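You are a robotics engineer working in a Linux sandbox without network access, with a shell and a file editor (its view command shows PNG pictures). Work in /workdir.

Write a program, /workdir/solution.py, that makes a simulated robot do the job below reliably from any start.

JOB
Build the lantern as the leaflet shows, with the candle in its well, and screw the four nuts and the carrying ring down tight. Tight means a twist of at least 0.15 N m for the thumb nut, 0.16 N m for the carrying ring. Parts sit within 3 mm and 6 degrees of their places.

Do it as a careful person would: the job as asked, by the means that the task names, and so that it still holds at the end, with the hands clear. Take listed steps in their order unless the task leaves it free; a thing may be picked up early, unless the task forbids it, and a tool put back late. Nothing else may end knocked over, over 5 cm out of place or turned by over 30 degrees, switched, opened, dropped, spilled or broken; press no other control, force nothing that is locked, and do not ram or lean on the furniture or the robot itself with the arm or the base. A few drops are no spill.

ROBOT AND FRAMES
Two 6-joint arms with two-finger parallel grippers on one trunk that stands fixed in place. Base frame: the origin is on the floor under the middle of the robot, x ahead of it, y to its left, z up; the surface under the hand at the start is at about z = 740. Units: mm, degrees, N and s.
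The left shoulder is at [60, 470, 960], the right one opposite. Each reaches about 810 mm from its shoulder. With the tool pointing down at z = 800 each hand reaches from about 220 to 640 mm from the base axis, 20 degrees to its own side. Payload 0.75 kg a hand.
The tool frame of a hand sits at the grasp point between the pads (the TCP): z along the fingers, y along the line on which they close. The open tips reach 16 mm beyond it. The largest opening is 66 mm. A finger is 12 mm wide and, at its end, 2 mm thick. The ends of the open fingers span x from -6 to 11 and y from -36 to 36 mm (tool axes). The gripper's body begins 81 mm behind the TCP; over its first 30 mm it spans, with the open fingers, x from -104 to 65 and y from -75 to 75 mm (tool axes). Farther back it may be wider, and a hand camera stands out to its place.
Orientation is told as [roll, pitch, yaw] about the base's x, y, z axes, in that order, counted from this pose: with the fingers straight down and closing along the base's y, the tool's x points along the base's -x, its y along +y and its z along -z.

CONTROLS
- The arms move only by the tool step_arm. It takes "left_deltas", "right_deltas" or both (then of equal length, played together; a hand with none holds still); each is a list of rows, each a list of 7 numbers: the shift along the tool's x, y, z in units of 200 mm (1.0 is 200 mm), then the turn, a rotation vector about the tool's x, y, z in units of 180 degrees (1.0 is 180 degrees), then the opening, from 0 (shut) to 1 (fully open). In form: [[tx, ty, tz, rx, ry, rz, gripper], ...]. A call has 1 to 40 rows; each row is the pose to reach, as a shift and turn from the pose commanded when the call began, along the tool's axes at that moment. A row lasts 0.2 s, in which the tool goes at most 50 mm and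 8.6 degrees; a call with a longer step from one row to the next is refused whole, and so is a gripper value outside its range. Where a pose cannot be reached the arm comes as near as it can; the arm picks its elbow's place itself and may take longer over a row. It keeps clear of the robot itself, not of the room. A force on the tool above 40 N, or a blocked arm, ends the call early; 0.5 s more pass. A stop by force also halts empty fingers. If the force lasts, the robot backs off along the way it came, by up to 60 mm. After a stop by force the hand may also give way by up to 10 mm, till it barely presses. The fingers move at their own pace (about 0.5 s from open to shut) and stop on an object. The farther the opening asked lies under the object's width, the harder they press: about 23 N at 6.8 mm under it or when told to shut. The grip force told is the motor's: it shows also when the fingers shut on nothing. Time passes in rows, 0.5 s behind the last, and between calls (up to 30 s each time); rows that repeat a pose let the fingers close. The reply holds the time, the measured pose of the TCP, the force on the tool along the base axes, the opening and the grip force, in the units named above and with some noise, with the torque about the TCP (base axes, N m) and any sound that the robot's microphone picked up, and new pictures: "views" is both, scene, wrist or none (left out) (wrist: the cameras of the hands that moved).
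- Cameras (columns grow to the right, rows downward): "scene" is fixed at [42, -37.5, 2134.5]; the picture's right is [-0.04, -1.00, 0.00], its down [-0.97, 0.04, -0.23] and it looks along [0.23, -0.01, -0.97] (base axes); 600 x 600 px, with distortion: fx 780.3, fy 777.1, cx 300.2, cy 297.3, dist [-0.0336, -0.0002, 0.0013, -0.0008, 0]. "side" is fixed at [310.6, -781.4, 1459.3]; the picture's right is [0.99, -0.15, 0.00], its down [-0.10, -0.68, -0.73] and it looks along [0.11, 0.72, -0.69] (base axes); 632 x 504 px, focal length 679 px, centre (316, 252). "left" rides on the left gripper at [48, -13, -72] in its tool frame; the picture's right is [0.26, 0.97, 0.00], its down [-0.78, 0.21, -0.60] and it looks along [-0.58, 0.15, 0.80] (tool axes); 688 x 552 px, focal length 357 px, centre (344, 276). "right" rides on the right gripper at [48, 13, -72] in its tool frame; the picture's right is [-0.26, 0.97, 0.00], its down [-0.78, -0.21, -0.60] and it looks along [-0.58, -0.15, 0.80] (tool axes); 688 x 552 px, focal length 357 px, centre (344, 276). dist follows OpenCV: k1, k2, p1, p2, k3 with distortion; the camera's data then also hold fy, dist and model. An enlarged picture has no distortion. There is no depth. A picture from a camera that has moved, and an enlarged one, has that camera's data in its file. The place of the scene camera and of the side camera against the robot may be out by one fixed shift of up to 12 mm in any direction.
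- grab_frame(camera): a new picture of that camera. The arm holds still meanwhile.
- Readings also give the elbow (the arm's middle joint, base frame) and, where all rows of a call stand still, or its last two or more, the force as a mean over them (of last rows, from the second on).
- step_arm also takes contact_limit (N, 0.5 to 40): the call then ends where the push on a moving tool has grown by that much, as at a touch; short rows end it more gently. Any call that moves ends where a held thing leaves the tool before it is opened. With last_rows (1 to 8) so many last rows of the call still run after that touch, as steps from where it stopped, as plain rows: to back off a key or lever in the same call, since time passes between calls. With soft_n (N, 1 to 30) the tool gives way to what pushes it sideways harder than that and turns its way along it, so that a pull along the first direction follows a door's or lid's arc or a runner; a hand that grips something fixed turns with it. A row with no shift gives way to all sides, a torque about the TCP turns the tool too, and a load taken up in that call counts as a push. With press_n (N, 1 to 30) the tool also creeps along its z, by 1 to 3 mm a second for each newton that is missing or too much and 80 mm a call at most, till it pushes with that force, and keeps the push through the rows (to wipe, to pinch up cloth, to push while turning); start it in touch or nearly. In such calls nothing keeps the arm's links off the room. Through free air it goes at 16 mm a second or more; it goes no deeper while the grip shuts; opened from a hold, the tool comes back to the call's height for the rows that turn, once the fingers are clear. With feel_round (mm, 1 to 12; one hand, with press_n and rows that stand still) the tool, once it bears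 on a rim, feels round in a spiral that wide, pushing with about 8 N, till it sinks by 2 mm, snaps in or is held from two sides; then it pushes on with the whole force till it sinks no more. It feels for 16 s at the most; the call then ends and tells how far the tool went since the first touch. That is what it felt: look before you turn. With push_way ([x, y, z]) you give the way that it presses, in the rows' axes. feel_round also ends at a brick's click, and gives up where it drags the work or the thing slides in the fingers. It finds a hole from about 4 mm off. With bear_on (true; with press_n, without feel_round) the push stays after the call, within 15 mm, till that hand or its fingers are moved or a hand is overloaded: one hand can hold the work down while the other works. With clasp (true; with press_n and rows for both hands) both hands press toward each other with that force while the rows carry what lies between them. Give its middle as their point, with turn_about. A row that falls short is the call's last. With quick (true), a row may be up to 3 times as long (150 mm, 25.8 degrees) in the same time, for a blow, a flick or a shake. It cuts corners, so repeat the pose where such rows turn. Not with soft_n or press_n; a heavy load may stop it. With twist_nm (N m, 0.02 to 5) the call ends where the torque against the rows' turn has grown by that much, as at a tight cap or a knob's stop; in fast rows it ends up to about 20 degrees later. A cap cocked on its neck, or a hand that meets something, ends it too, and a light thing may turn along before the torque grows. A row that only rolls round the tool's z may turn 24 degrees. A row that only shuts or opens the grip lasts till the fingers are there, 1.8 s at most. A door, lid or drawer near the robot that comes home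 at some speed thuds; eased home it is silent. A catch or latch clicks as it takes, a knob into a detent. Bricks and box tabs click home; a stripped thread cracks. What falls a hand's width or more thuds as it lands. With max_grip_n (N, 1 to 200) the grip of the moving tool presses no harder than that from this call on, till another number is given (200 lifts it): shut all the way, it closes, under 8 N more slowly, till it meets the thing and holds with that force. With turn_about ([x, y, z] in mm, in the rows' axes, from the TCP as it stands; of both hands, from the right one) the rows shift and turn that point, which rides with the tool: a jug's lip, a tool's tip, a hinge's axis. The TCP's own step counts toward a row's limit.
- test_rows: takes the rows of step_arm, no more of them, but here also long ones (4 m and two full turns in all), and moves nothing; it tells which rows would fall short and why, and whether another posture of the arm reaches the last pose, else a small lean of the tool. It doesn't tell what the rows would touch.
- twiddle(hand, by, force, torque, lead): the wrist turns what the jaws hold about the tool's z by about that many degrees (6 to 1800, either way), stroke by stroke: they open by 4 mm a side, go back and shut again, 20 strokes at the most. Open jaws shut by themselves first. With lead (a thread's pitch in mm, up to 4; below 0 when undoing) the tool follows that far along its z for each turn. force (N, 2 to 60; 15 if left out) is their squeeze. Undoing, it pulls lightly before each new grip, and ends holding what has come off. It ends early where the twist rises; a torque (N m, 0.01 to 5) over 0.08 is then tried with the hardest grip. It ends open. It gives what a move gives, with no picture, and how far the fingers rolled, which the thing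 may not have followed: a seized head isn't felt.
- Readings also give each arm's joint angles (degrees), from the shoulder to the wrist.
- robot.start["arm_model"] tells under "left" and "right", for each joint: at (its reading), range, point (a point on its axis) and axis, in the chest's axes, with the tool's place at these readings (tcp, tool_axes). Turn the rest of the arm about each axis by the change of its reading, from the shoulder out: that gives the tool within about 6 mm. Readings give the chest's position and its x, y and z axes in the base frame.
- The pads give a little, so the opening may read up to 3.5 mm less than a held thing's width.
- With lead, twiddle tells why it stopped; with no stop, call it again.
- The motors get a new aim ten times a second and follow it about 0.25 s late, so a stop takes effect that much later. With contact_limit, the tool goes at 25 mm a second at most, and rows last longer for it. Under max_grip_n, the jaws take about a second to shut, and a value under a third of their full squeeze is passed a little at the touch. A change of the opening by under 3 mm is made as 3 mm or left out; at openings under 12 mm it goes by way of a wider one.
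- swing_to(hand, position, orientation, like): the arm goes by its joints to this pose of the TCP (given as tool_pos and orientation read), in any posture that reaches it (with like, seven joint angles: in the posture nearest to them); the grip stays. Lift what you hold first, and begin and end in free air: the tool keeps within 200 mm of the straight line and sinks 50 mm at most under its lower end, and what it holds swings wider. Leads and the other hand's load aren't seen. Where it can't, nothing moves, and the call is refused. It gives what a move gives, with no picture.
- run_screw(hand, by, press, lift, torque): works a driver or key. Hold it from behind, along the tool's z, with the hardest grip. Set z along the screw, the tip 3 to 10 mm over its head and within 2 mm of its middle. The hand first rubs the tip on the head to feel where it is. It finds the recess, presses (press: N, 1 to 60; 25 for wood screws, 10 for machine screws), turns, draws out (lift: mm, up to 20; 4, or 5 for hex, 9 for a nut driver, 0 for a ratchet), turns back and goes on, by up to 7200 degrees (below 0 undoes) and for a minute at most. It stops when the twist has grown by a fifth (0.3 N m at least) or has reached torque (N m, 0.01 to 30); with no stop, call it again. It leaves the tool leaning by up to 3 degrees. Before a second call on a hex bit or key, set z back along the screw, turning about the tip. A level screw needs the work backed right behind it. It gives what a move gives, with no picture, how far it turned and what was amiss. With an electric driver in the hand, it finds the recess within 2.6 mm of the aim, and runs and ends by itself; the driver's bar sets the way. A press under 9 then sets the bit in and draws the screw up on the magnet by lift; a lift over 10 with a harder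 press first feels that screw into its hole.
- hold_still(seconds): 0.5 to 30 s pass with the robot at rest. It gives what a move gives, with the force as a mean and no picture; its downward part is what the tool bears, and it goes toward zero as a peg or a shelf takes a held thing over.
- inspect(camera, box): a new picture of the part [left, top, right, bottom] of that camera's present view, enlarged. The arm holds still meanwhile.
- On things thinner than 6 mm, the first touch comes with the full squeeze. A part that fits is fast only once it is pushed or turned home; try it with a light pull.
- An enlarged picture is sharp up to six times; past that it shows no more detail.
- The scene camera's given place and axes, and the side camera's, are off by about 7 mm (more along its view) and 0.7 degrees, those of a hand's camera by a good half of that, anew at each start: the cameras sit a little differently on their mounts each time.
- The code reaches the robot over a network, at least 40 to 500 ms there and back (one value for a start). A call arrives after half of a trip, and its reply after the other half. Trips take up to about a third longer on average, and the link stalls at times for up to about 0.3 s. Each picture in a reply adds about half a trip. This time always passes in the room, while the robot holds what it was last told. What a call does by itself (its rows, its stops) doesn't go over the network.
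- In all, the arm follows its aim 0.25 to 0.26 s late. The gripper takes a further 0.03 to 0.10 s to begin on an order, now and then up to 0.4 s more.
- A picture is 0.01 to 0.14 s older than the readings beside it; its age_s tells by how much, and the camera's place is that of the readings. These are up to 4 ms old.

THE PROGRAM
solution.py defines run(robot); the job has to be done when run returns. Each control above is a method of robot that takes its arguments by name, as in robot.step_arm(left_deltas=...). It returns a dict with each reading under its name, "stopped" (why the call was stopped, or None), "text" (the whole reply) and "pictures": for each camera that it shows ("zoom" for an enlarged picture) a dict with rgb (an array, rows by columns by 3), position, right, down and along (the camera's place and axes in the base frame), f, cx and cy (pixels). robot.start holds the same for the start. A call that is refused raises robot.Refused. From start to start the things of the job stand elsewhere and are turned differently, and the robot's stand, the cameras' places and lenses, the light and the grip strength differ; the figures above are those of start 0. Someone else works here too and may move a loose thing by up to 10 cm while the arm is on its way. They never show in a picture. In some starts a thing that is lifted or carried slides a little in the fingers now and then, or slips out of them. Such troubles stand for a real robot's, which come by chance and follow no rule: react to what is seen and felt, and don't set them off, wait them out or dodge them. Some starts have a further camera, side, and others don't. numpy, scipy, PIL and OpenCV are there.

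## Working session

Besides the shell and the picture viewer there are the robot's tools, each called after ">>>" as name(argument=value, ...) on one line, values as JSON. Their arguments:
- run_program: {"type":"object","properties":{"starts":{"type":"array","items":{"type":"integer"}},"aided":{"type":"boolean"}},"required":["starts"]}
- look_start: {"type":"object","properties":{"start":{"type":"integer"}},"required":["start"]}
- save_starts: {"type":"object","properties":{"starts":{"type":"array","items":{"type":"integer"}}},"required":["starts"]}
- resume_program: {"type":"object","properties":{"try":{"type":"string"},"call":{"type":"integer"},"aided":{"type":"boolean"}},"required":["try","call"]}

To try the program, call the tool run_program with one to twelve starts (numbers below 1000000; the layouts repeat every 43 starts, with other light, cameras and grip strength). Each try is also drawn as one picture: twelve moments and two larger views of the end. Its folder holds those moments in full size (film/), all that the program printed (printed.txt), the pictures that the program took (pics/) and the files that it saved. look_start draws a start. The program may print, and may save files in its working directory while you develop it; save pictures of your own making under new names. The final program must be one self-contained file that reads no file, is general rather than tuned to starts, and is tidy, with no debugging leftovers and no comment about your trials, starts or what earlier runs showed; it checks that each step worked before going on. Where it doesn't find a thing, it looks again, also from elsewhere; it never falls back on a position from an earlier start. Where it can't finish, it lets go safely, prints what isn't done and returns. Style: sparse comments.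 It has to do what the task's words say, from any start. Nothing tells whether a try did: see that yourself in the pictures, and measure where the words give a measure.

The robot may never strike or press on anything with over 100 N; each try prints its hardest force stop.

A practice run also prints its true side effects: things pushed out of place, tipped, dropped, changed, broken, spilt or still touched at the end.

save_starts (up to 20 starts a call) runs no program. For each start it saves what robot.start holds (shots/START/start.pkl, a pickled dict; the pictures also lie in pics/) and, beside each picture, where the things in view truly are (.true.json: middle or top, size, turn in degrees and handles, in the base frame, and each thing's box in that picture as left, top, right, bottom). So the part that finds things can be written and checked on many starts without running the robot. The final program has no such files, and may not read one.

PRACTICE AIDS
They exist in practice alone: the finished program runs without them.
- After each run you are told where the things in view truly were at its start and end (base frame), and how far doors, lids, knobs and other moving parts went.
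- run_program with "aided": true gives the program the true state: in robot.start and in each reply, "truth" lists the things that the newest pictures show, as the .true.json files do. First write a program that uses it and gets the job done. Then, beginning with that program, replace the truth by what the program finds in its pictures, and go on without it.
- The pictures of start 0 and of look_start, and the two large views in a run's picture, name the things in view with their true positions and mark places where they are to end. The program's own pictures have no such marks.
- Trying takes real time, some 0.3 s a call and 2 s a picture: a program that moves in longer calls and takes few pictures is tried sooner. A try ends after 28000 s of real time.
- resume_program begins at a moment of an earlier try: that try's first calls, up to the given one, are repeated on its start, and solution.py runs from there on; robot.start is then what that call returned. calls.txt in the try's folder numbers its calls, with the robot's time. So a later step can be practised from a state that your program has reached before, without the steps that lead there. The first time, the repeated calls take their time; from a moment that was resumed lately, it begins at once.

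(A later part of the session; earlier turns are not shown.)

```bash
cd /workdir; cat dev/src/60_plan* dev/src/70_hands*
```

```text
# ---------------------------------------------------------------- planning

FINGER_SKIN = {side: solid.skin(5) for side, solid in FINGERS.items()}
PALM_SKIN = np.vstack([solid.skin(14) for solid in PALM + [LENS]])
LANTERN = np.vstack([Solid(box((-72, -72, 0), (72, 72, 158))).skin(4), Solid(prism(28, 150, 210)).skin(4)])
PAD = np.array([2.0, 0, TIP - 2])


def hand_points(gap):
    return np.vstack([P + side * gap / 2 * Y for side, P in FINGER_SKIN.items()] + [PALM_SKIN])


class Relief:
    """The heights of all that stands on the table, widened by a margin."""
    CELL, ORIGIN, SIZE = 2.0, np.array([-300, -1100]), (700, 1100)

    def __init__(self, world, but=(), site=None):
        P = [apply(b.T, b.shape.skin) for b in world.bodies if b not in but and b.parent not in world.tools]
        P = np.vstack(P + [np.zeros((1, 3)) if site is None else apply(site, LANTERN)])
        self.plain, self.widened, self.known = np.full(self.SIZE, TABLE, np.float32), {}, {}
        (x0, x1), (y0, y1) = self.cells(PLATFORM.points[[0, -1]])
        self.plain[x0:x1, y0:y1] = PLATFORM.points[-1, 2]
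        np.maximum.at(self.plain, self.cells(P), P[:, 2])

    def cells(self, P):
        at = np.clip((P[..., :2] - self.ORIGIN) / self.CELL, 0, np.array(self.SIZE) - 1).astype(int)
        return at[..., 0], at[..., 1]

    def height(self, P, margin):
        if margin not in self.widened:
            size = 2 * int(round(margin / self.CELL)) + 1
            self.widened[margin] = cv2.dilate(self.plain, cv2.getStructuringElement(cv2.MORPH_ELLIPSE, (size, size)))
        return self.widened[margin][self.cells(P)]

    def room(self, P, margin):
        return (P[..., 2] - self.height(P, margin)).min(-1)

    def crowding(self, T, gap):
        """How tight it is for a hand at T; infinite if it would touch something."""
        key = (gap, *np.rint(T[:3] * (100, 100, 100, 2)).ravel())
            P = apply(T, hand_points(gap))
            P[-len(PALM_SKIN):, 2] -= 4
            self.known[key] = next((cost for margin, cost in ((4, np.inf), (8, 2.7), (16, 0.7)) if self.room(P, margin) < 0.2), 0)


class Grasps:
    """Ways to hold a part: the tool's pose in its frame to take it, and once the pads have squared it."""

    def __init__(self, width, yaws, tilts, spots, skews=(0,), clearance=9):
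        self.width, self.opening = width, min(width + 2 * clearance, MAX_GAP)
        taken, held, costs = [], [], []
        for spot, cost in spots:
            for yaw in yaws:
                for tilt in tilts:
                    for skew_by in skews:
                        G = pose(R=rot(tilt * Y) @ TOOL_DOWN) @ pose(-PAD)
                        taken.append(flat(*spot, yaw + skew_by) @ G)
                        held.append(flat(*spot, yaw) @ G)
                        costs.append(cost + abs(skew_by))
        self.taken, self.held, self.costs = map(np.array, (taken, held, costs))


def both_ways(*tilts):
    return [0] + [sign * t for t in tilts for sign in (1, -1)]


ROUND, SQUARE = range(0, 360, 15), range(0, 360, 90)
STEEP, FLAT = both_ways(12, 22, 31, 39, 46), both_ways(45, 55, 65, 78, 90, 106)[1:]
GRASPS = {
    "post": Grasps(22, SQUARE, STEEP, [((0, 0, 62), 0), ((0, 0, 78), 0.5), ((0, 0, 95), 1.5), ((0, 0, 106), 3)]),
    "pane": Grasps(3, (0, 180), STEEP + [55, -55], [((0, 0, 78), 0), ((0, 0, 92), 0.4), ((0, 0, 102), 1)]
                   + [((x, 0, 102), 5) for x in (-22, 22)], (0, 8, -8, 15, -15), 11),
    "candle": Grasps(44, ROUND, STEEP, [((0, 0, 42), 0), ((0, 0, 51), 0.7)], clearance=8),
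    "roof": Grasps(34, SQUARE, STEEP, [((0, 0, 27), 0), ((0, 0, 33), 1)]),
    "cowl": Grasps(54, ROUND, STEEP, [((0, 0, 3.6), 0), ((0, 0, 5.2), 0.3), ((0, 0, 7.5), 1.5)]),
    "nut": Grasps(20.5, ROUND, STEEP, [((0, 0, 7), 0), ((0, 0, 9), 1)]),
    "ring": Grasps(24, (0, 180), STEEP, [((0, 0, 5), 0), ((0, 0, 7), 0.5)]),
    "base": Grasps(5.5, ROUND, STEEP, [((0, 0, 128), 0)], clearance=11),
}
LYING_GRASPS = {
    "post": Grasps(22, (90, 270), FLAT, [((0, 0, 75), 0), ((0, 0, 100), 1)]),
    "candle": Grasps(44, (90, 270), FLAT, [((0, 0, 40), 0)], clearance=8),
    "ring": Grasps(24, (90, 270), FLAT, [((0, 0, 6.5), 0)], clearance=12),
}


class Move:
    """One way to take a part to a pose."""

    def __init__(self, cost, arm, grasps, k, target):
        self.cost, self.arm, self.target = cost, arm, target
        self.taken, self.held, self.width, self.opening = grasps.taken[k], grasps.held[k], grasps.width, grasps.opening


def grasps_for(body, T):
    return GRASPS[body.kind] if lean_of(T) < 30 or body.kind in ("nut", "cowl") else LYING_GRASPS.get(body.kind)


def standoff(body, T, tool):
    """How far above its grasp the hand is clear of a body at T."""
    return max(30.0, apply(T, body.shape.points)[:, 2].max() + 14 - apply(tool, TIP * Z)[..., 2])


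def upright(arm, points):
    """Poses of a hand that points straight down, with its pads at the points and its wrist not rolled."""
    out = unit((points - shoulder(arm.hand)) * (1, 1, 0))
    T = np.zeros(out.shape[:-1] + (4, 4))
    T[..., :3, 0], T[..., :3, 1], T[..., :3, 2], T[..., :3, 3], T[..., 3, 3] = -out, np.cross(Z, out), -Z, points + PAD[2] * Z, 1
    return T


def move_costs(arm, grasps, T, targets, rise, watched):
    """How awkward each grasp is for each target. A watched move is better with the camera looking down."""
    picks = T @ grasps.taken
    costs = grasps.costs + arm.strain(picks) + 0.3 * arm.strain(shifted(picks, 50 * Z))
    ks = np.flatnonzero(np.isfinite(costs) & (abs(picks[:, 2, 1]) < 0.2) & (lean_of(picks) > 120))
    puts = targets[None] @ grasps.held[ks, None]
    table = np.full((len(picks), len(targets)), np.inf)
    table[ks] = (costs[ks, None] + 0.5 * (arm.strain(puts) + arm.strain(shifted(puts, rise * Z)))
                 + abs(arm.solve(puts)[..., 5] - arm.solve(picks[ks])[:, None, 5]) / 150
                 + watched * (np.maximum(-puts[..., 2, 0] - 0.15, 0) / 0.13) ** 2)
    return table


def plan_move(arms, body, T, targets, rise, before, after, watched=False):
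    """The best way to take a body from T to one of the targets, arriving from rise mm above it."""
    grasps = grasps_for(body, T)
    if grasps is None:
        return None
    costs = np.array([move_costs(arm, grasps, T, np.array(targets), rise, watched) + 0.5 * (arm.q[0] < -30)
                      for arm in arms])
    best, limit = None, 45
    for a, k, j in zip(*np.unravel_index(np.argsort(costs, axis=None), costs.shape)):
        if costs[a, k, j] >= limit:
            break
        cost = costs[a, k, j] + before.crowding(T @ grasps.taken[k], grasps.opening)
        if cost < limit:
            cost += after.crowding(targets[j] @ grasps.held[k], grasps.width + 8)
        if cost < limit:
            best, limit = Move(cost, arms[a], grasps, k, targets[j]), cost
    return best


def least_costs(arms, body, targets, rise):
    """For each target, how awkward the best watched move of a body is, whatever stands about."""
    grasps = grasps_for(body, body.T)
    return np.min([move_costs(arm, grasps, body.T, np.array(targets), rise, True).min(0) for arm in arms], 0).clip(0, 25)


def plan_carry(arms, base, site, relief):
    """How both hands can take the base by two opposite rods: the poses it goes through and each hand's grasp."""
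    grasps, outline, best = GRASPS["base"], base.shape.solids[0].skin(8), (np.inf, None, None)
    hand = hand_points(grasps.opening)[::4]
    for turn in wrap(yaw_of(site) - yaw_of(base.T), 90) + np.array([0, 90, -90]):
        for late in (0, 0.8, 0.4):
            ts = np.linspace(0, 1, 16)
            way = np.array([flat(*base.p + t * (site[:3, 3] - base.p), yaw_of(base.T) + turn * np.clip((t - late) / (1 - late), 0, 1))
                            for t in ts])
            lift = 16 + max(relief.height(apply(T, outline), 8).max() for T in way) - TABLE
            for a, b in CORNERS:
                cost, holds = abs(turn) / 30 + late + (lift / 20) ** 2, []
                for arm, rod in zip(arms, (flat(50 * a, 50 * b, 0), flat(-50 * a, -50 * b, 0))):
                    G = rod @ grasps.held
                    apart = ((hand @ G[:, :3, :3].transpose(0, 2, 1) + G[:, None, :3, 3]) @ unit(rod[:3, 3])).min(1)
                    costs = sum(arm.strain(shifted(T @ G, lift * Z)) for T in way[::5]) / 2 + np.maximum(45 - apart, 0) / 5
                    costs[apart < 25] = np.inf
                    k = next((k for k in np.argsort(costs)[:20]
                              if all(np.isfinite(relief.crowding(T @ G[k], grasps.opening)) for T in way[::15])), None)
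                    cost += np.inf if k is None else costs[k]
                    holds.append(G[k])
                if cost < best[0]:
                    best = cost, [way[0], *shifted(way, lift * Z), way[-1]], holds
    return best


def raised(arm, T, z):
    """Joint angles for T lifted to z, drawn in toward the shoulder where that is out of reach."""
    T = shifted(T, max(z - T[2, 3], 0) * Z)
    w = apply(T, -HAND * Z) - shoulder(arm.hand)
    spare = np.sqrt(max(597 ** 2 - w[2] ** 2, 1)) - norm(w[:2])
    return np.clip(arm.solve(shifted(T, min(spare, 0) * unit(w * (1, 1, 0)))), LOWEST, HIGHEST)


def route(arm, q, relief, floor=0):
    """The corners of a way to the joint angles q that clears the table's things."""
    load = [apply(b.local, b.shape.hull) for b in arm.world.bodies if b.parent is arm.tool]
    P = np.vstack([hand_points(max(arm.gap, arm.opening))[::3]] + load)

    def room(q):
        return relief.room(apply(arm.pose_at(q), P), 16)

    start, end = arm.T, arm.pose_at(q)
    best = None
    for z in range(int(max(min(start[2, 3], end[2, 3]), floor)), 1240, 25):
        tops = [raised(arm, T, z) if T[2, 3] < z else at for T, at in ((start, arm.q), (end, q))]
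        count = int(max(norm(start[:3, 3] - end[:3, 3]) / 18, abs(tops[0] - tops[1]).max() / 7)) + 2
        least = min(room(at) for at in np.linspace(*tops, count))
        if best is None or least > best[0]:
            best = least, z
        if least > (12 if count < 5 else 24):
            break
    up, down = ([raised(arm, T, z) for z in np.arange(best[1], T[2, 3] + 5, -45)] for T in (start, end))
    return up[::-1] + down + [q]


# ---------------------------------------------------------------- seeing and handling

BIG = ("base", "rack", "board", "roof")
SMALL = ("candle", "cowl", "nut", "ring")


class Moved(Trouble):
    """A part is not where it was planned to be taken."""


class Hands:
    """Looking, travelling, taking and letting go."""

    def __init__(self, robot):
        self.robot, self.world = robot, World()
        self.arms = [Arm(robot, self.world, hand) for hand in SIDE]
        self.base = self.world.one("base")
        self.cameras = {name: Frame(self.world, View(picture).told, None, (7, 7, 12, 0.7, 0.7, 0.7))
                        for name, picture in robot.start["pictures"].items() if name not in SIDE}
        self.front, self.site, self.calibrated = 170.0, None, set()

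    def sight(self, name):
        def enlarge(box):
            return View(self.robot.inspect(camera=name, box=box)["pictures"]["zoom"])
        return Sight(self.world, View(self.robot.grab_frame(camera=name)["pictures"][name]), self.cameras[name], enlarge)

    def look(self, arm, *wanted):
        """Corrects the estimate by a picture of the hand's camera. Tells whether all the wanted bodies were seen."""
        world, view = self.world, arm.picture()
        self.view = view
        marks = [b for b in world.bodies if b.kind in BIG and b.parent is None]
        if max(np.sqrt(np.diag(b.doubt_in(arm.camera))[:3]).max() for b in marks[:2]) > 6:
            world.measure(view, arm.camera, [b for mark in marks for b in mark.load()], noise=ROUGH_NOISE, least=0.45)
        seen = self.seen = []
        for body in marks:
            group = [b for b in body.load() if b.kind != "pane" and (b not in wanted or b is body)]
            if world.measure(view, arm.camera, group if body is self.base else [body]).good:
                seen.append(body)
        for body in wanted:
            if body not in marks and world.measure(view, arm.camera, [body], least=0.45).good:
                seen.append(body)
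        return all(body in seen for body in wanted)

    def park(self, *arms):
        arms = [arm for arm in arms if abs(arm.q - PARKED).max() > 8]
        if arms:
            relief = Relief(self.world) if self.world.bodies else None
            play({arm: arm.curve(route(arm, PARKED, relief, 1050) if relief else [raised(arm, arm.T, 1060), PARKED])
                  for arm in arms})

    def travel(self, arm, T, alone=True):
        if alone:
            self.park(*(other for other in self.arms if other is not arm))
        floor = 1050 if arm.q[0] < -30 else 0
        path = arm.curve(route(arm, arm.solve(T), Relief(self.world), floor))
        if arm.play(path + path[-1:]):
            raise Trouble("the arm was stopped on its way")

    def vantage(self, arm, point, distance=290, roll=0, lowest=1000):
        """A pose from which the hand's camera shows a point above the fingers."""
        toward = np.degrees(np.arctan2(*(point - shoulder(arm.hand))[1::-1]))
        ray = arm.camera.local[:3, :3] @ unit((0, -0.3, 1))
        poses = []
        for yaw in range(-150, 151, 30):
            for tilt in range(-15, 50, 15):
                R = rot(tilt * np.cross(-Z, heading(toward))) @ rot((0, 0, toward + yaw)) @ TOOL_DOWN
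                poses += [(abs(yaw - roll) / 25 + abs(far - distance) / 40,
                           pose(point - R @ (arm.camera.local[:3, 3] + far * ray), R))
                          for far in range(distance - 40, distance + 200, 40)]
        costs, poses = map(np.array, zip(*poses))
        costs = costs + arm.strain(poses) + np.where(poses[:, 2, 3] < lowest, np.inf, 0)
        return poses[costs.argmin()] if np.isfinite(costs.min()) else None

    def nearest_arm(self, point):
        return min(self.arms, key=lambda arm: norm(point - shoulder(arm.hand)))

    def calibrate(self, arm):
        """Learns how the arm's readings are out, from views of the parts with the wrist in several postures."""
        marks = [b for b in self.world.bodies if b.kind in BIG]
        point = (self.base.p + min(marks, key=lambda b: norm(b.p - shoulder(arm.hand))).p) / 2
        for roll in (-90, 0, 90):
            self.travel(arm, self.vantage(arm, point, 330, roll))
            arm.sight_fingers(arm.picture())
            self.look(arm)
        self.calibrated.add(arm.hand)

    def discover(self, sight, bodies, any_way=False):
        given_up = set()
        for body in bodies:
            ways = ways_to_rest(body.kind)
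            if not body.found and body.kind not in given_up:
                if not sight.discover(body, ways if any_way else ways[:1]):
                    given_up.add(body.kind)
        return all(body.found for body in bodies)

    def search(self, bodies, any_way=True):
        """Looks for lost things with the fixed cameras, and then with the hands from many places."""
        self.park(*self.arms)
        if any(self.discover(self.sight(name), bodies, any_way) for name in self.cameras):
            return
        points = grid((240, -520), (660, 460), 190).reshape(-1, 3)
        lost = next(body for body in bodies if not body.found)
        points = sorted(points, key=lambda point: norm(point - lost.p))
        for roll in (0, 120):
            for point in sorted(points[:6], key=lambda p: p[1]) + sorted(points[6:], key=lambda p: p[1]):
                arm = self.nearest_arm(point)
                T = self.vantage(arm, point, roll=roll)
                if T is not None:
                    self.travel(arm, T)
                    if self.base.found:
                        self.look(arm)
                    if self.discover(Sight(self.world, arm.picture(), arm.camera), bodies, any_way):
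                        return
        raise Trouble(f"the {next(body.kind for body in bodies if not body.found)} was not found")

    def map_table(self):
        """The places between the parts, and in front of them, where something may be set down."""
        P = np.vstack([apply(b.T, b.shape.points) for b in self.world.bodies if b.kind != "leaflet"])[:, :2]
        P = np.vstack([P, P * (0, 1)])
        planes = ConvexHull(P).equations
        places = grid((max(self.front + 35, 225), AREA[0][1]), AREA[1], 12).reshape(-1, 3)
        self.places = places[(places[:, :2] @ planes[:, :2].T + planes[:, 2]).max(1) < -20]

    def set_down(self, arm, body, target, width):
        """Stands a held body on the table."""
        self.travel(arm, shifted(target, 25 * Z) @ inv(body.local))
        self.check_hold(arm, body, width)
        self.slacken(body, 1)
        self.look(arm, body)
        T = target @ inv(body.local)
        arm.move(shifted(T, 3 * Z), step=10)
        arm.sway(T, PAD, (1, 2), (0, 0), rows=2, lead_in=arm.line(T, 2))
        self.let_go(arm, body, width + 14)
        body.rest(level(body.T, ways_to_rest(body.kind)), 3, 4)
        if not self.look(arm, body):
            self.refind(arm, body)

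    def approach(self, arm, body, T, alone=True):
        """Brings a hand to T, over a body, and makes sure that the body is still there."""
        before = body.T
        self.travel(arm, T, alone)
        body.nudge(1.5, 1.5)
        if not self.look(arm, body):
            self.refind(arm, body)
        if norm(body.p - before[:3, 3]) > 12 or norm(rotvec(inv(before) @ body.T)) > 15:
            raise Moved(f"the {body.kind} has moved")

    def fetch(self, move, body):
        """Takes a body and lifts it a little."""
        arm, goal = move.arm, body.T @ move.taken
        arm.opening = move.opening
        self.approach(arm, body, shifted(goal, standoff(body, body.T, goal) * Z))
        self.close_on(arm, body, move)
        arm.move(shifted(arm.T, (34 if body.kind in ("pane", "post") else 22) * Z), step=15)
        self.check_hold(arm, body, move.width)

    def refind(self, arm, body):
        """Looks round the place where a body should have been."""
        body.nudge(10, 8)
        if not self.look(arm, body):
            body.forget()
            self.discover(Sight(self.world, self.view, arm.camera), [body])
            raise Moved(f"the {body.kind} is not where it was")

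    def close_on(self, arm, body, move):
        goal = body.T @ move.taken
        spot = apply(move.held, PAD)
        arm.move(shifted(goal, 4 * Z), step=18)
        arm.move(goal, step=3)
        arm.settle(goal, PAD, 1.5, 2)
        arm.grip(0)
        local = inv(arm.T) @ body.T
        at, squeezed = apply(local, spot), local[:3, :3] @ move.held[:3, 1]
        local = shifted(turned(local, np.degrees(np.cross(squeezed, Y)), at), -at[1] * Y)
        body.put(local, arm.tool, np.zeros(6))
        body.seat = None
        self.slacken(body, 1.5)
        self.check_hold(arm, body, move.width)

    @staticmethod
    def slacken(body, by):
        """Allows for a held body's shifting and turning between the pads."""
        turn = 0.4 if body.kind in ("nut", "ring", "cowl") else 1.0
        body.loosen(by * np.array([0.8, 0.25, 0.6, turn, turn, 0.5 * turn]), inv(body.local) @ pose(PAD))

    @staticmethod
    def check_hold(arm, body, width):
        if not max(width - 4.5, 0.6) < arm.gap < width + 2.5:
            raise Trouble(f"the {body.kind} is not in the fingers")

    def let_go(self, arm, body, opening):
        """Eases off, opens and draws the hand up."""
        arm.play([arm.q], free=False)
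        body.attach(None)
        arm.grip(opening)
        arm.move(shifted(arm.T, standoff(body, body.T, arm.T) * Z), step=15)
```

```bash
cd /workdir; cat dev/src/80_job*; cat dev/h.py dev/hj.py; cat dev/lg; cat dev/build.sh; cat solution.py
```

```text
# ---------------------------------------------------------------- the lantern

class Seat:
    """Where a part belongs, and how far above that it first meets what guides it."""

    def __init__(self, kind, parent, local, period, entry):
        self.kind, self.parent, self.local, self.period, self.entry = kind, parent, local, period, entry
        self.body, self.done = None, False
        self.thread = kind in ("nut", "ring")

    @property
    def T(self):
        return self.parent.T @ self.local

    def targets(self, T=None):
        T = self.T if T is None else T
        return [T @ flat(0, 0, (self.entry - 4) * self.thread, yaw) for yaw in range(0, 360, self.period or 15)]

    def nearest(self, body):
        yaw = yaw_of(inv(self.T) @ body.T)
        return self.T @ flat(0, 0, 0, yaw - wrap(yaw, self.period) if self.period else yaw)

    def miss(self, body):
        return untwist(inv(self.nearest(body)) @ body.T)

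    def guides(self, body):
        x = self.miss(body)
        return norm(x[:2]) < 3.5 and -4 < x[2] < self.entry - 2 and norm(x[3:5]) < 12

    def holds(self, body):
        x = self.miss(body)
        return norm(x[:2]) < 2.9 and abs(x[2]) < 2.7 and norm(x[3:]) < 5.5


class Job(Hands):
    def __init__(self, robot):
        super().__init__(robot)
        base, roof = self.base, self.world.one("roof")
        self.seats = {
            "post": [Seat("post", base, flat(50 * a, 50 * b, 19, 180 + 90 * k), 360, 138) for k, (a, b) in enumerate(CORNERS)],
            "candle": [Seat("candle", base, flat(0, 0, 19), 0, 5)],
            "pane": [Seat("pane", base, flat(0, 0, 24, 90 * k) @ flat(0, 50, 0), 180, 115) for k in range(4)],
            "roof": [Seat("roof", base, flat(0, 0, 139), 90, 18)],
            "cowl": [Seat("cowl", roof, flat(0, 0, 44), 0, 24)],
            "nut": [Seat("nut", base, flat(50 * a, 50 * b, 147), 0, 10) for a, b in CORNERS],
            "ring": [Seat("ring", roof, flat(0, 0, 60), 0, 8)]}

    def survey(self):
        parts = [body for kind in BIG + SMALL for body in self.world.parts[kind]]
        self.park(*self.arms)
        sights = [self.sight(name) for name in self.cameras]
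        for sight in sights:
            self.discover(sight, parts[:4])
        if not all(body.found for body in parts[:4]):
            self.search(parts[:4], any_way=False)
        any(sight.find_leaflet() for sight in sights)
        for sight in sights:
            self.discover(sight, parts)
        self.front = sights[0].table_front()
        for post in self.world.parts["post"]:
            self.read_grooves(post, sights[0].close_up([post]), sights[0].camera)
        for arm in self.arms:
            self.calibrate(arm)
        if not all(body.found for body in parts):
            self.search(parts, any_way=False)
        self.map_table()

    def read_grooves(self, post, view, camera):
        """Turns a post's estimate to where its grooves fit best. Tells whether that changed it."""
        local, scores = post.local, []
        for k in range(4):
            post.local = local @ flat(0, 0, 0, 90 * k)
            fit = self.world.fit(view, camera, [post], ROUGH_NOISE)
            scores.append(fit.hits - 0.7 * fit.count + 1.5 * (k == 0))
        best = int(np.argmax(scores))
        post.local = local
        if best:
            post.put(local @ flat(0, 0, 0, 90 * best), post.parent, (1, 1, 0.3, 0.2, 0.2, 1.5))
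        return best != 0

    def site_costs(self, sites):
        """How awkward it is to screw at each of these poses of the base, and how near other things are."""
        world = self.world
        small = [body for kind in SMALL for body in world.parts[kind]]
        relief = Relief(world, [self.base] + small)
        foot = Solid(box((-72, -72, 0), (72, 72, 1))).skin(24) @ sites[:, :3, :3].transpose(0, 2, 1) + sites[:, None, :3, 3]
        costs = sum(weight * (relief.height(foot, margin).max(1) > TABLE + 1)
                    for margin, weight in ((10, 1000), (26, 3), (44, 1)))
        costs = costs + 1000 * (foot[..., 0].min(1) < self.front) * (norm(sites[:, :3, 3] - self.base.p) > 1)
        for body in small:
            inside = abs(np.einsum("nji,nj->ni", sites[:, :3, :3], body.middle - sites[:, :3, 3])[:, :2]).max(1)
            costs = costs + 1.5 * (inside < 100 + body.shape.solids[0].radius)
        for point in [(50 * a, 50 * b, 185) for a, b in CORNERS] + [(0, 0, 255)]:
            at = sites[:, :3, :3] @ point + sites[:, :3, 3]
            costs = costs + np.min([arm.strain(upright(arm, at)) for arm in self.arms], 0)
        return costs

    def choose_site(self):
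        """Where the lantern is best built."""
        here = self.base.T
        places = grid((240, here[1, 3] - 140), (480, here[1, 3] + 140), 10).reshape(-1, 3)
        sites = np.array([here] + [flat(*p, yaw) for p in places for yaw in range(0, 90, 15)])
        costs = self.site_costs(sites) + norm(sites[:, :3, 3] - here[:3, 3]) / 120 - 5 * (np.arange(len(sites)) == 0)
        picked = [k for k in np.argsort(costs)[:600:4] if costs[k] < 500]
        sites, costs = sites[picked], costs[picked]
        for kind in ("post", "pane", "roof"):
            targets = [T for site in sites for T, _ in self.seat_targets(kind, site)]
            bodies = self.world.parts[kind]
            table = np.array([least_costs(self.arms, body, targets, self.seats[kind][0].entry + 12) for body in bodies])
            table = table.reshape(len(bodies), len(sites), len(bodies), -1).min(3).transpose(1, 0, 2)
            costs = costs + [0.7 * t[linear_sum_assignment(t)].sum() for t in table]
        best, least = here, np.inf
        for k in np.argsort(costs)[:15]:
            if costs[k] < least:
                carry = plan_carry(self.arms, self.base, sites[k], self.cleared(sites[k]))[0] if picked[k] else 5
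                if costs[k] + 0.3 * (carry - 5) < least:
                    best, least = sites[k], costs[k] + 0.3 * (carry - 5)
        return best

    def in_the_way(self, site):
        """The small parts that lie on the site, or too near it to be taken later."""
        found = []
        for body in (b for kind in SMALL for b in self.world.parts[kind]):
            gap = abs(apply(inv(site) @ body.T, body.shape.points)[:, :2]).max(1).min() - 72
            if gap < 14 or (gap < 90 and not self.can_take(body, body.T, site)):
                found.append(body)
        return found

    def cleared(self, site):
        small = [b for kind in SMALL for b in self.world.parts[kind]]
        return Relief(self.world, [self.base] + [b for b in small if abs(apply(inv(site), b.middle)[:2]).max() < 100])

    def seat_targets(self, kind, site=None):
        """The poses that a part of this kind may be brought to, with the lantern at site, and their seats."""
        found = []
        for seat in self.seats[kind]:
            local = seat.local if seat.parent is self.base else self.seats["roof"][0].local @ seat.local
            if seat.body is None:
                found += [(T, seat) for T in seat.targets(seat.T if site is None else site @ local)]
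        return found

    def can_take(self, body, T, site=None):
        """The best move of a body from T to its seat: now, or once the lantern stands at site."""
        targets = [T for T, _ in self.seat_targets(body.kind, site)]
        before = Relief(self.world, [body] + [self.base] * (site is not None), site)
        after = before if site is None else Relief(self.world, self.world.bodies)
        return plan_move(self.arms, body, T, targets[::1 + len(targets) // 30], self.seats[body.kind][0].entry + 12, before, after, True)

    def make_room(self):
        self.site = self.choose_site()
        for body in self.in_the_way(self.site):
            self.ferry(body)
        if norm(self.site[:3, 3] - self.base.p) > 3:
            self.move_base()
        self.site = None

    def ferry(self, body):
        """Sets a part down at a free place from which it can be brought to its seat."""
        site = self.site
        before, after = Relief(self.world, [body]), Relief(self.world, [body], site)
        ways = ways_to_rest(body.kind)
        rest = ways[0][0] if body.kind != "ring" or lean_of(body.T) > 30 else ways[1][0]
        rest = shifted(rest, -apply(rest, body.shape.middle) * (1, 1, 0))
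        size = norm(apply(rest, body.shape.points)[:, :2]).max()
        places = self.places[after.height(self.places, int(size) + 18) < TABLE + 1]
        costs = (norm(places - body.p) / 150 + np.min([arm.strain(upright(arm, places + 20 * Z)) for arm in self.arms], 0).clip(0, 9)
                 + sum((after.height(places, int(size) + margin) > TABLE + 30) * 1.0 for margin in (36, 60, 90)))
        options, tried = [], []
        for place in places[np.argsort(costs)]:
            if len(options) >= 4 or len(tried) >= 30:
                break
            if all(norm(place - other) > 40 for other in tried):
                tried.append(place)
                targets = [flat(*place, yaw) @ rest for yaw in range(0, 360, 30)]
                if body.kind == "ring":
                    targets = [T for T in targets if self.can_take(body, T, site)]
                move = targets and plan_move(self.arms, body, body.T, targets, 25, before, after)
                onward = move and self.can_take(body, move.target, site)
                if onward:
                    options.append((0.5 * move.cost + onward.cost, move))
        if not options:
            raise Trouble(f"there is no place to set the {body.kind} down")
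        move = min(options, key=lambda option: option[0])[1]
        self.fetch(move, body)
        self.set_down(move.arm, body, move.target, move.width)

    def move_base(self):
        """Carries the base to the site with both hands."""
        base, grasps = self.base, GRASPS["base"]
        _, way, holds = plan_carry(self.arms, base, self.site, Relief(self.world, [base]))
        if way is None:
            raise Trouble("the base cannot be carried")
        for arm, G in zip(self.arms, holds):
            arm.opening = grasps.opening
            self.approach(arm, base, shifted(base.T @ G, 45 * Z), alone=arm is self.arms[0])
        way[0], way[1] = base.T, shifted(base.T, (way[1][2, 3] - TABLE) * Z)
        goals = [base.T @ G for G in holds]
        play({arm: arm.line(T, 12) for arm, T in zip(self.arms, goals)})
        for arm, T in zip(self.arms, goals):
            arm.settle(T, PAD, 1.2, 3)
        for arm in self.arms:
            arm.grip(0)
            self.check_hold(arm, base, grasps.width)
        way = [between(A, B, t) for A, B in zip(way, way[1:]) for t in np.linspace(0, 1, 2 + int(norm(B[:3, 3] - A[:3, 3]) / 8))[1:]]
        stopped = play({arm: [arm.solve(T @ G) for T in way + way[-1:]] for arm, G in zip(self.arms, holds)}, free=False)
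        base.rest(level(between(*(arm.T @ inv(G) for arm, G in zip(self.arms, holds)), 0.5), ways_to_rest("base")), 4, 2)
        for arm in self.arms:
            arm.play([arm.q], free=False)
            arm.grip(grasps.opening)
        play({arm: arm.line(shifted(arm.T, 45 * Z), 12) for arm in self.arms})
        if not any([self.look(arm, base) for arm in self.arms]) or stopped:
            raise Trouble("the base did not arrive")

    def choose(self, kind):
        """The next part of a kind, its seat and the way there, if there is one."""
        loose = [b for b in self.world.parts[kind] if b.seat is None]
        loose.sort(key=lambda b: norm(b.p - shoulder(self.nearest_arm(b.p).hand)))
        seats = [seat for seat in self.seats[kind] if seat.body is None]
        rise = seats[0].entry + 12
        table = np.array([[least_costs(self.arms, body, seat.targets(), rise).min() for seat in seats] for body in loose])
        pairs = [(body, [seats[k]]) for body, k in zip(loose, linear_sum_assignment(table)[1])]
        for body, wanted in pairs + [(body, seats) for body in loose]:
            relief = Relief(self.world, [body])
            for seat in wanted:
                move = plan_move(self.arms, body, body.T, seat.targets(), rise, relief, relief, True)
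                if move:
                    return body, seat, move
        return loose[0], None, None

    def install(self, kind):
        body, seat, move = self.choose(kind)
        if move is None:
            return self.ferry(body)
        arm = move.arm
        self.fetch(move, body)
        hover = shifted(move.target, (seat.T[2, 3] + seat.entry + 12 - move.target[2, 3]) * Z)
        self.travel(arm, hover @ inv(body.local))
        self.check_hold(arm, body, move.width)
        if not self.watch(arm, body):
            self.peek(arm, body, seat)
        self.enter(arm, body, seat)
        if not seat.thread:
            self.lower(arm, body, seat, move)
        self.let_go(arm, body, move.width + 10)
        body.attach(seat.parent)
        body.loosen((0.7, 0.7, 1.5, 0.7, 0.7, 1))
        self.base.nudge(1, 0.7)
        if not self.look(arm, body) or not (seat.guides(body) if seat.thread else seat.holds(body)):
            raise Trouble(f"the {body.kind} does not sit in its place")
        self.world.assume(body, seat.nearest(body), (0.5, 0.5, 20 if seat.thread else 0.05, 0.2, 0.2, 2))
        body.seat, seat.body, seat.done = seat, body, not seat.thread

    def watch(self, arm, body):
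        """Measures a held body against the lantern. Tells whether the lantern showed."""
        self.base.nudge(1.0, 0.7)
        for by in (1, 4):
            self.slacken(body, by)
            self.look(arm, body)
            if body in self.seen:
                return self.base in self.seen
        raise Trouble(f"the {body.kind} was not seen in the hand")

    def peek(self, arm, body, seat):
        """Steps back to see the lantern past a held body."""
        here = arm.T
        back = -unit(arm.camera.T[:3, 2] * (1, 1, 0))
        for far in (90, 150):
            self.travel(arm, arm.pose_at(raised(arm, shifted(here, far * back), here[2, 3] + 5)))
            self.base.nudge(far / 30, far / 50)
            if self.look(arm, self.base):
                return self.travel(arm, self.over(body, seat, seat.entry + 12))
        raise Trouble("the base was not seen")

    @staticmethod
    def over(body, seat, height):
        """The tool's pose with the held body so high above its seat."""
        return shifted(seat.nearest(body), height * Z) @ inv(body.local)

    def enter(self, arm, body, seat):
        """Sways a held body on the rod, grooves or well until it sinks in."""
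        twist_by, ease = {"pane": 2.0, "roof": 2.0}.get(body.kind, 0), 0
        for attempt in range(12):
            foot = body.local[:3, 3]
            arm.settle(self.over(body, seat, seat.entry + 4), foot, 1.3, 3)
            T = self.over(body, seat, seat.entry + ease)
            arm.sway(T, foot, (0.5, 3.5), (2, min(5 + attempt, 9)), (0, twist_by), lead_in=arm.line(T, 2))
            bearing = arm.force[2]
            if seat.entry > 12 and bearing < 5:
                arm.move(self.over(body, seat, seat.entry - 10), step=4, free=False, contact_limit=6)
            self.watch(arm, body)
            if seat.guides(body) and seat.miss(body)[2] < seat.entry - (5 if seat.entry > 12 else 2.5):
                return
            ease += np.clip((5 - bearing) / -3, -1, 1.5)
            for _ in range(3):
                if seat.miss(body)[2] < seat.entry + 7:
                    arm.move(shifted(arm.T, (seat.entry + 14 - seat.miss(body)[2]) * Z), step=6)
            self.watch(arm, body)
        raise Trouble(f"the {body.kind} did not go in")

    def lower(self, arm, body, seat, move):
        """Slides a held body down its guide and works it home."""
        if seat.miss(body)[2] > 14:
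            arm.move(self.over(body, seat, 8), step=12, free=False)
            self.watch(arm, body)
        for attempt in range(10):
            middle = apply(body.local, body.shape.middle)
            T = self.over(body, seat, max(seat.miss(body)[2] - 3, 0) if body.kind == "post" else 0)
            if body.kind != "post" or seat.miss(body)[2] < 3.3:
                arm.sway(self.over(body, seat, 0), middle, (1, 3), (0, 1.5), rows=4, lead_in=arm.line(T, 3))
            elif attempt % 2:
                arm.grip(move.width + 4)
                arm.sway(arm.T, middle, (0, 0), (5, 5))
                arm.move(T)
                arm.grip(0)
                body.loosen((0.5, 0.5, 3, 1, 1, 1))
            else:
                arm.sway(self.over(body, seat, 5), middle, (0, 2.5), (1, 3), (2.5, 1), 18, arm.line(T, 3))
            self.watch(arm, body)
            if seat.miss(body)[2] < 1.5:
                return
        raise Trouble(f"the {body.kind} did not go home")

    @staticmethod
    def stroke_start(arm, seat, height=0.0):
        """The tool's pose with the wrist wound back and its axis on that of a nut or the ring."""
        body, way = seat.body, SIDE[arm.hand]
        at = apply(seat.T, (0, 0, seat.miss(body)[2] + height + (5.5 if body.kind == "ring" else 7)))
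        q = arm.solve(upright(arm, at) @ arm.wrist.local @ arm.tool.local)
        q[5] = -158 * way
        if body.kind == "ring":
            askew = wrap(yaw_of(arm.pose_at(q) @ TOOL_DOWN) - yaw_of(body.T) - 68, 180) + 68
            q[5] += way * np.clip(askew, 0, 136)
        return arm.pose_at(q)

    def screw(self, seat):
        body = seat.body
        arm = min(self.arms, key=lambda arm: arm.strain(upright(arm, body.p + 20 * Z)))
        width, opening, span = (24, 50, 180) if body.kind == "ring" else (20.5, 31, 316)
        arm.opening = opening
        self.approach(arm, body, self.stroke_start(arm, seat, 55 if body.kind == "ring" else 26))
        arm.move(self.stroke_start(arm, seat, 4), step=12)
        for stroke in range(14):
            arm.settle(self.stroke_start(arm, seat), PAD, 1.2, 4)
            arm.grip(0)
            self.check_hold(arm, body, width)
            start = arm.q[5]
            stopped = arm.roll(span, 12, twist_nm=0.15)
            by = abs(arm.q[5] - start)
            body.local = body.local @ flat(0, 0, -by / 360, -by)
            body.loosen((0.2, 0.2, 0.5, 0.3, 0.3, 4))
            if stopped:
                for _ in range(4):
                    arm.roll(4, 1)
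            arm.grip(opening)
            arm.roll(-abs(arm.q[5] - start), 23.5)
            self.base.nudge(1.5, 1)
            self.look(arm, body)
            if stopped:
                break
        arm.move(shifted(arm.T, 55 * Z), step=15)
        seat.done = True

    def build(self):
        self.survey()
        self.make_room()
        for kind, seats in self.seats.items():
            while not all(seat.done for seat in seats):
                self.install(kind)


def run(robot):
    Job(robot).build()
# dev harness
import sys,pickle,json; sys.path.insert(0,'/workdir/dev')
from sol import *
import sol
np.set_printoptions(precision=2,suppress=True,linewidth=170)
KIND={'lantern base':'base','grooved corner post':'post','lantern pane':'pane','flameless pillar candle':'candle','lantern roof':'roof','copper cowl':'cowl','thumb nut':'nut'}
def true_poses(truth):
    out=[]
    for t in truth:
        k=KIND.get(t['name'])
        if k: out.append((k,flat(*t['centre'][:2],t['foot_top_z'][0],t['yaw']),t))
    return out
def saved(s):
    st=pickle.load(open(f'/workdir/shots/{s}/start.pkl','rb')); truth={}
    for c in st['pictures']:
        for t in json.load(open(f'/workdir/shots/{s}/pics/000_{c}.true.json'))['things']: truth[t['name'],tuple(t['centre'])]=t
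    tp=true_poses(truth.values()); c=np.mean([T[:3,3] for k,T,_ in tp if k=='pane'],0)
    return st,tp+[('rack',flat(c[0],c[1],740),0),('board',flat(c[0]+40,c[1]-365,740),0)]
def draw(im,view,cam,b,col=(0,255,0)):
    P=b.shape.outline(apply(inv(b.T),cam.p))[0]; P=apply(inv(cam.T)@b.T,P)
    for u in view.pixels(P[P[:,2]>10]):
        if abs(u).max()<3000: cv2.circle(im,(int(u[0]*8),int(u[1]*8)),5,col,-1,cv2.LINE_AA,3)
def down(p,yaw=0,tilt=0,toward=0):
    return pose(p,rot(tilt*np.cross(-Z,heading(toward)))@rot((0,0,yaw))@TOOL_DOWN)
def aim_camera(arm,target,dist,toward,slope,v=-0.35):
    """tool pose whose camera sees target at picture height v, from the given direction"""
    ray=heading(toward)*np.cos(np.radians(slope))-Z*np.sin(np.radians(slope))
    best=None
    for roll in range(0,360,15):
        a=arm.camera.local[:3,:3]@unit([0,v,1]); k=np.cross(a,ray); R=rot(ray*roll)@rot(unit(k)*np.degrees(np.arccos(a@ray)))
        T=pose(target-ray*dist-R@arm.camera.local[:3,3],R); q=arm.solve(T)
        if (q<LOWEST).any() or (q>HIGHEST).any(): continue
        c=T[2,2]*100+abs(q[5])*.1
        if best is None or c<best[0]: best=c,T
N=[0]
def overlay(view,fits,name=None,scale=1):
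    im=view.rgb[...,::-1].copy(); im=(255*(im/255.)**.75).astype(np.uint8)
    if scale!=1: im=cv2.resize(im,None,fx=scale,fy=scale,interpolation=cv2.INTER_CUBIC)
    for f in fits:
        for (u,v),h in zip(f.uv,f.hit): cv2.circle(im,(int(((u+.5)*scale-.5)*8),int(((v+.5)*scale-.5)*8)),6,((0,255,0) if f.good else (255,200,0)) if h else (0,0,255),-1,cv2.LINE_AA,3)
    cv2.imwrite(name or f'o{N[0]:03d}.png',im); N[0]+=1
def keep(world,arm,v,tag):
    pickle.dump(dict(rgb=v.rgb,f=v.f,c=v.c,cam=arm.camera.T,tool=arm.T,gap=arm.gap,hand=arm.hand,tag=tag,bodies=[(b.kind,b.T) for b in world.bodies]),open(f'k{N[0]:03d}.pkl','wb')); cv2.imwrite(f'k{N[0]:03d}.png',v.rgb[...,::-1]); N[0]+=1
USUAL=('time_s','left_','right_','chest','left joints','right joints')
class Logged:
    def __init__(s,robot):
        s.r=robot; s.start=robot.start; s.Refused=robot.Refused; s.f=open('log.txt','w'); s.n=0; s.t0=time.time()
    def note(s,*a): print(*a,file=s.f,flush=True)
    def __getattr__(s,name):
        def call(**k):
            s.n+=1
            h='left' if 'left_deltas' in k or k.get('hand')=='left' else 'right'
            rows=k.get(h+'_deltas'); o={a:b for a,b in k.items() if 'deltas' not in a}
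            head=f"#{s.n} [{time.time()-s.t0:.0f}] {name.replace('step_arm',h[0].upper())} {o or ''}"
            if rows: head+=f" {len(rows)}r {np.round(np.array(rows[-1])*[200,200,200,180,180,180,66],1).tolist()}"
            try: r=getattr(s.r,name)(**k)
            except Exception as e: s.note(head,'REFUSED',e); raise
            if h+'_tool_pos' in r:
                head+=f" -> t{r['time_s']} {r[h+'_tool_pos']} {r[h+'_orientation']} F{r.get(h+'_mean force',r[h+'_contact_force'])} M{r[h+'_moment']} gap {r[h+'_finger_gap']} g{r[h+'_grip_force']}"
                ex=[l for l in r['text'].split('\n') if not l.startswith(USUAL)]
                if ex: head+='\n      ! '+' | '.join(ex)
            if name not in('grab_frame','inspect'): s.note(head)
            return r
        return call
def spy(robot,p,w=40,cam='side',name=None):
    c=robot.start['pictures'][cam]; v=View(c); u=v.pixels(apply(inv(v.told),p)); u=np.clip(u,w+1,(v.w-w-1,v.h-w-1))
    r=robot.inspect(camera=cam,box=[int(u[0]-w),int(u[1]-w),int(u[0]+w),int(u[1]+w)])
    cv2.imwrite(name or f'o{N[0]:03d}.png',(255*(r['pictures']['zoom']['rgb'][...,::-1]/255.)**.75).astype(np.uint8)); N[0]+=1
    return r
def go(a,T,z=1030):
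    up=lambda T:a.solve(pose([*T[:2,3],max(T[2,3],z)],T[:3,:3]))
    path=a.curve([up(a.T),up(T),a.solve(T)]); return a.play(path+path[-1:])
def err(a,b,target): return untwist(inv(target)@b.T)
def rows(l,g): return [[*map(float,np.array(x,float)/(200,200,200,180,180,180)),g/66] for x in l]
def spy0(robot,p,w=40,cam='side',st=0):
    c=pickle.load(open(f'/workdir/shots/{st}/start.pkl','rb'))['pictures'][cam]; v=View(c); u=v.pixels(apply(inv(v.told),p)); u=np.clip(u,w+1,(v.w-w-1,v.h-w-1))
    r=robot.inspect(camera=cam,box=[int(u[0]-w),int(u[1]-w),int(u[0]+w),int(u[1]+w)])
    cv2.imwrite(f'o{N[0]:03d}.png',(255*(r['pictures']['zoom']['rgb'][...,::-1]/255.)**.75).astype(np.uint8)); N[0]+=1
    return r
# dev harness for the Job: logging, overlays, checkpoints
from h import *
import functools,os,traceback,glob
class D: robot=None; job=None; fits=[]; truth=None; n0=0; save=True; depth=0; plans=False
def L(*a): D.robot.note('  '*D.depth+' '.join(str(x) for x in a))
_m=World.measure
def measure(s,view,camera,bodies,*a,**k):
    f=_m(s,view,camera,bodies,*a,**k); f.body=bodies[0]; f.n=len(bodies); D.fits.append(f); return f
World.measure=measure
def fs(f): return f"{f.body.kind}{'+' if f.n>1 else ''}:{f.share:.2f}/{f.count}{'' if f.good else '!'}{f'(s{f.surprise:.0f})' if f.surprise>14 else ''}"
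def jpg(view,fits,name):
    overlay(view,fits,name+'.jpg')
def true_of(b):
    c=[t for k,T,t in true_poses(D.robot.truth or []) if k==b.kind]
    if not c: return ''
    t=min(c,key=lambda t:norm(np.array(t['centre'])-b.middle)); return f"true {t['centre']} z{t['foot_top_z'][0]} y{t['yaw']:.0f} t{t['tilt']}"
_look=Hands.look
def look_(s,arm,*w):
    D.fits=[]; r=_look(s,arm,*w); jpg(s.view,D.fits,f'v{D.robot.n:04d}')
    o=f"LOOK {' '.join(fs(f) for f in D.fits if f.count>12 or f.body in w)}"
    for b in w[:1]:
        seats=[x for x in s.seats.get(b.kind,[]) if x.parent.found]
        x=min(seats,key=lambda x:norm(x.T[:2,3]-b.p[:2])) if seats else None
        o+=f" | miss {np.round(x.miss(b),1).tolist()}" if x and norm(x.T[:2,3]-b.p[:2])<25 else f" | at {np.round(b.middle,1).tolist()} y{yaw_of(b.T):.0f}"
        o+=' '+true_of(b)
    L(o); return r
Hands.look=look_
_disc=Sight.discover
def disc(s,body,*a,**k):
    D.fits=[]; r=_disc(s,body,*a,**k); L('DISCOVER',body.kind,r,np.round(body.middle).tolist(),*map(fs,D.fits)); return r
Sight.discover=disc
def traced(cls,name):
    f=getattr(cls,name)
    @functools.wraps(f)
    def g(s,*a,**k):
        L('>',name,*[x if isinstance(x,str) else getattr(x,'kind',None) or getattr(x,'hand',None) or '' for x in a]); D.depth+=1
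        try: return f(s,*a,**k)
        except Trouble as e:
            if not getattr(e,'told',0): e.told=1; L('TROUBLE',e); print(f'#{D.robot.n} t{D.robot.t:.0f} trouble in {name}: {e}')
            raise
        finally: D.depth-=1
    setattr(cls,name,g)
for n in 'survey calibrate search refind let_go install peek make_room enter lower screw ferry move_base recover set_down'.split():
    for c in(Hands,Job):
        if n in c.__dict__: traced(c,n)
_pm=sol.plan_move
def pm(arms,body,T,*a,**k):
    t=time.time(); m=_pm(arms,body,T,*a,**k)
    if D.robot and m and D.plans: L(f'PLAN {body.kind} {m.arm.hand} cost {m.cost:.1f} tilt {180-lean_of(T@m.taken):.0f}/{180-lean_of(m.target@m.held):.0f} spot {np.round(apply(m.held,PAD)).tolist()} to {np.round(m.target[:3,3]).tolist()} {time.time()-t:.1f}s')
    return m
sol.plan_move=pm
_fetch=Hands.fetch
def fetch_(s,m,body):
    L(f'PLAN {body.kind} {m.arm.hand} cost {m.cost:.1f} tilt {180-lean_of(body.T@m.taken):.0f}/{180-lean_of(m.target@m.held):.0f} camz {(m.target@m.held)[2,0]:.2f} spot {np.round(apply(m.held,PAD)).tolist()} to {np.round(m.target[:3,3]).tolist()}'); return _fetch(s,m,body)
Hands.fetch=fetch_
class Rec(Logged):
    truth=None; t=0
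    def __getattr__(s,name):
        f=Logged.__getattr__(s,name)
        def call(**k):
            r=f(**k); s.truth=r.get('truth',s.truth); s.t=r.get('time_s',s.t); return r
        return call
def bind(job,robot):
    job.robot=robot
    for a in job.arms: a.robot=robot
def checkpoint(job,tag):
    r=job.robot; bind(job,None); v=job.__dict__.pop('view',None); rep=[a.reply for a in job.arms]
    for a in job.arms: a.reply=None
    pickle.dump(job,open(f'ck{r.n}.pkl','wb')); bind(job,r); job.view=v
    for a,x in zip(job.arms,rep): a.reply=x
    L(f'CHECKPOINT {r.n} t{r.t} {tag}')
def begin(robot,ck=None):
    D.robot=robot=Rec(robot)
    if ck:
        job=pickle.load(open(f'/workdir/runs/{ck[0]}/ck{ck[1]}.pkl','rb')); bind(job,robot); robot.n=ck[1]
        for k,g in job.world.parts.items():
            for b in g: b.shape=SHAPES[k]
    else: job=Job(robot)
    D.job=job; return job
def cal(job):
    for a in job.arms: L('CAL',a.hand,a.joints.offsets,'wrist',untwist(a.wrist.local),'cam',untwist(inv(a.mount)@a.camera.local))
def scene_overlay(job,name='scene.jpg',cam='scene'):
    s=job.sight(cam); im=s.view.rgb[...,::-1].copy()
    for b in job.world.bodies: draw(im,s.view,s.camera,b)
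    cv2.imwrite(name,im)

def finish(job,kinds=None):
    """dev driver: go on with the build, checkpointing after each part"""
    try:
        if not job.calibrated: job.survey(); cal(job); checkpoint(job,'survey')
        if not getattr(job,'roomy',0):
            for _ in range(4):
                try: job.make_room(); break
                except Moved: pass
            job.roomy=1; checkpoint(job,'room')
        for kind in kinds or job.seats:
            while not all(s.done for s in job.seats[kind]):
                on=[s for s in job.seats[kind] if s.body is not None and not s.done]
                try: job.screw(on[0]) if on else job.install(kind)
                except Moved: continue
                checkpoint(job,kind)
        print('DONE')
    except Trouble as e: pass
    except Exception as e: L(traceback.format_exc()); print(repr(e))
    cal(job)
#!/bin/bash
# lg RUN [from] [to] [-s]: log without step lines (or with, -s), between call numbers
awk -v a=${2:-0} -v b=${3:-99999} -v s=$4 '/^#[0-9]/{n=substr($1,2)+0; if(s&&n>=a&&n<=b){$2="";print}; next} n>=a&&n<=b{ sub(/^ +/,""); print (s?"":n" ") $0}' /workdir/runs/$1/log.txt | sed -E 's/, /,/g; s/\.0([],])/\1/g' | cut -c1-${W:-200}
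#!/bin/bash
cat /workdir/dev/src/*.py > /workdir/dev/sol.py
import sys; sys.path.insert(0,'/workdir/dev')
from hj import *
def run(robot):
    finish(begin(robot))
```

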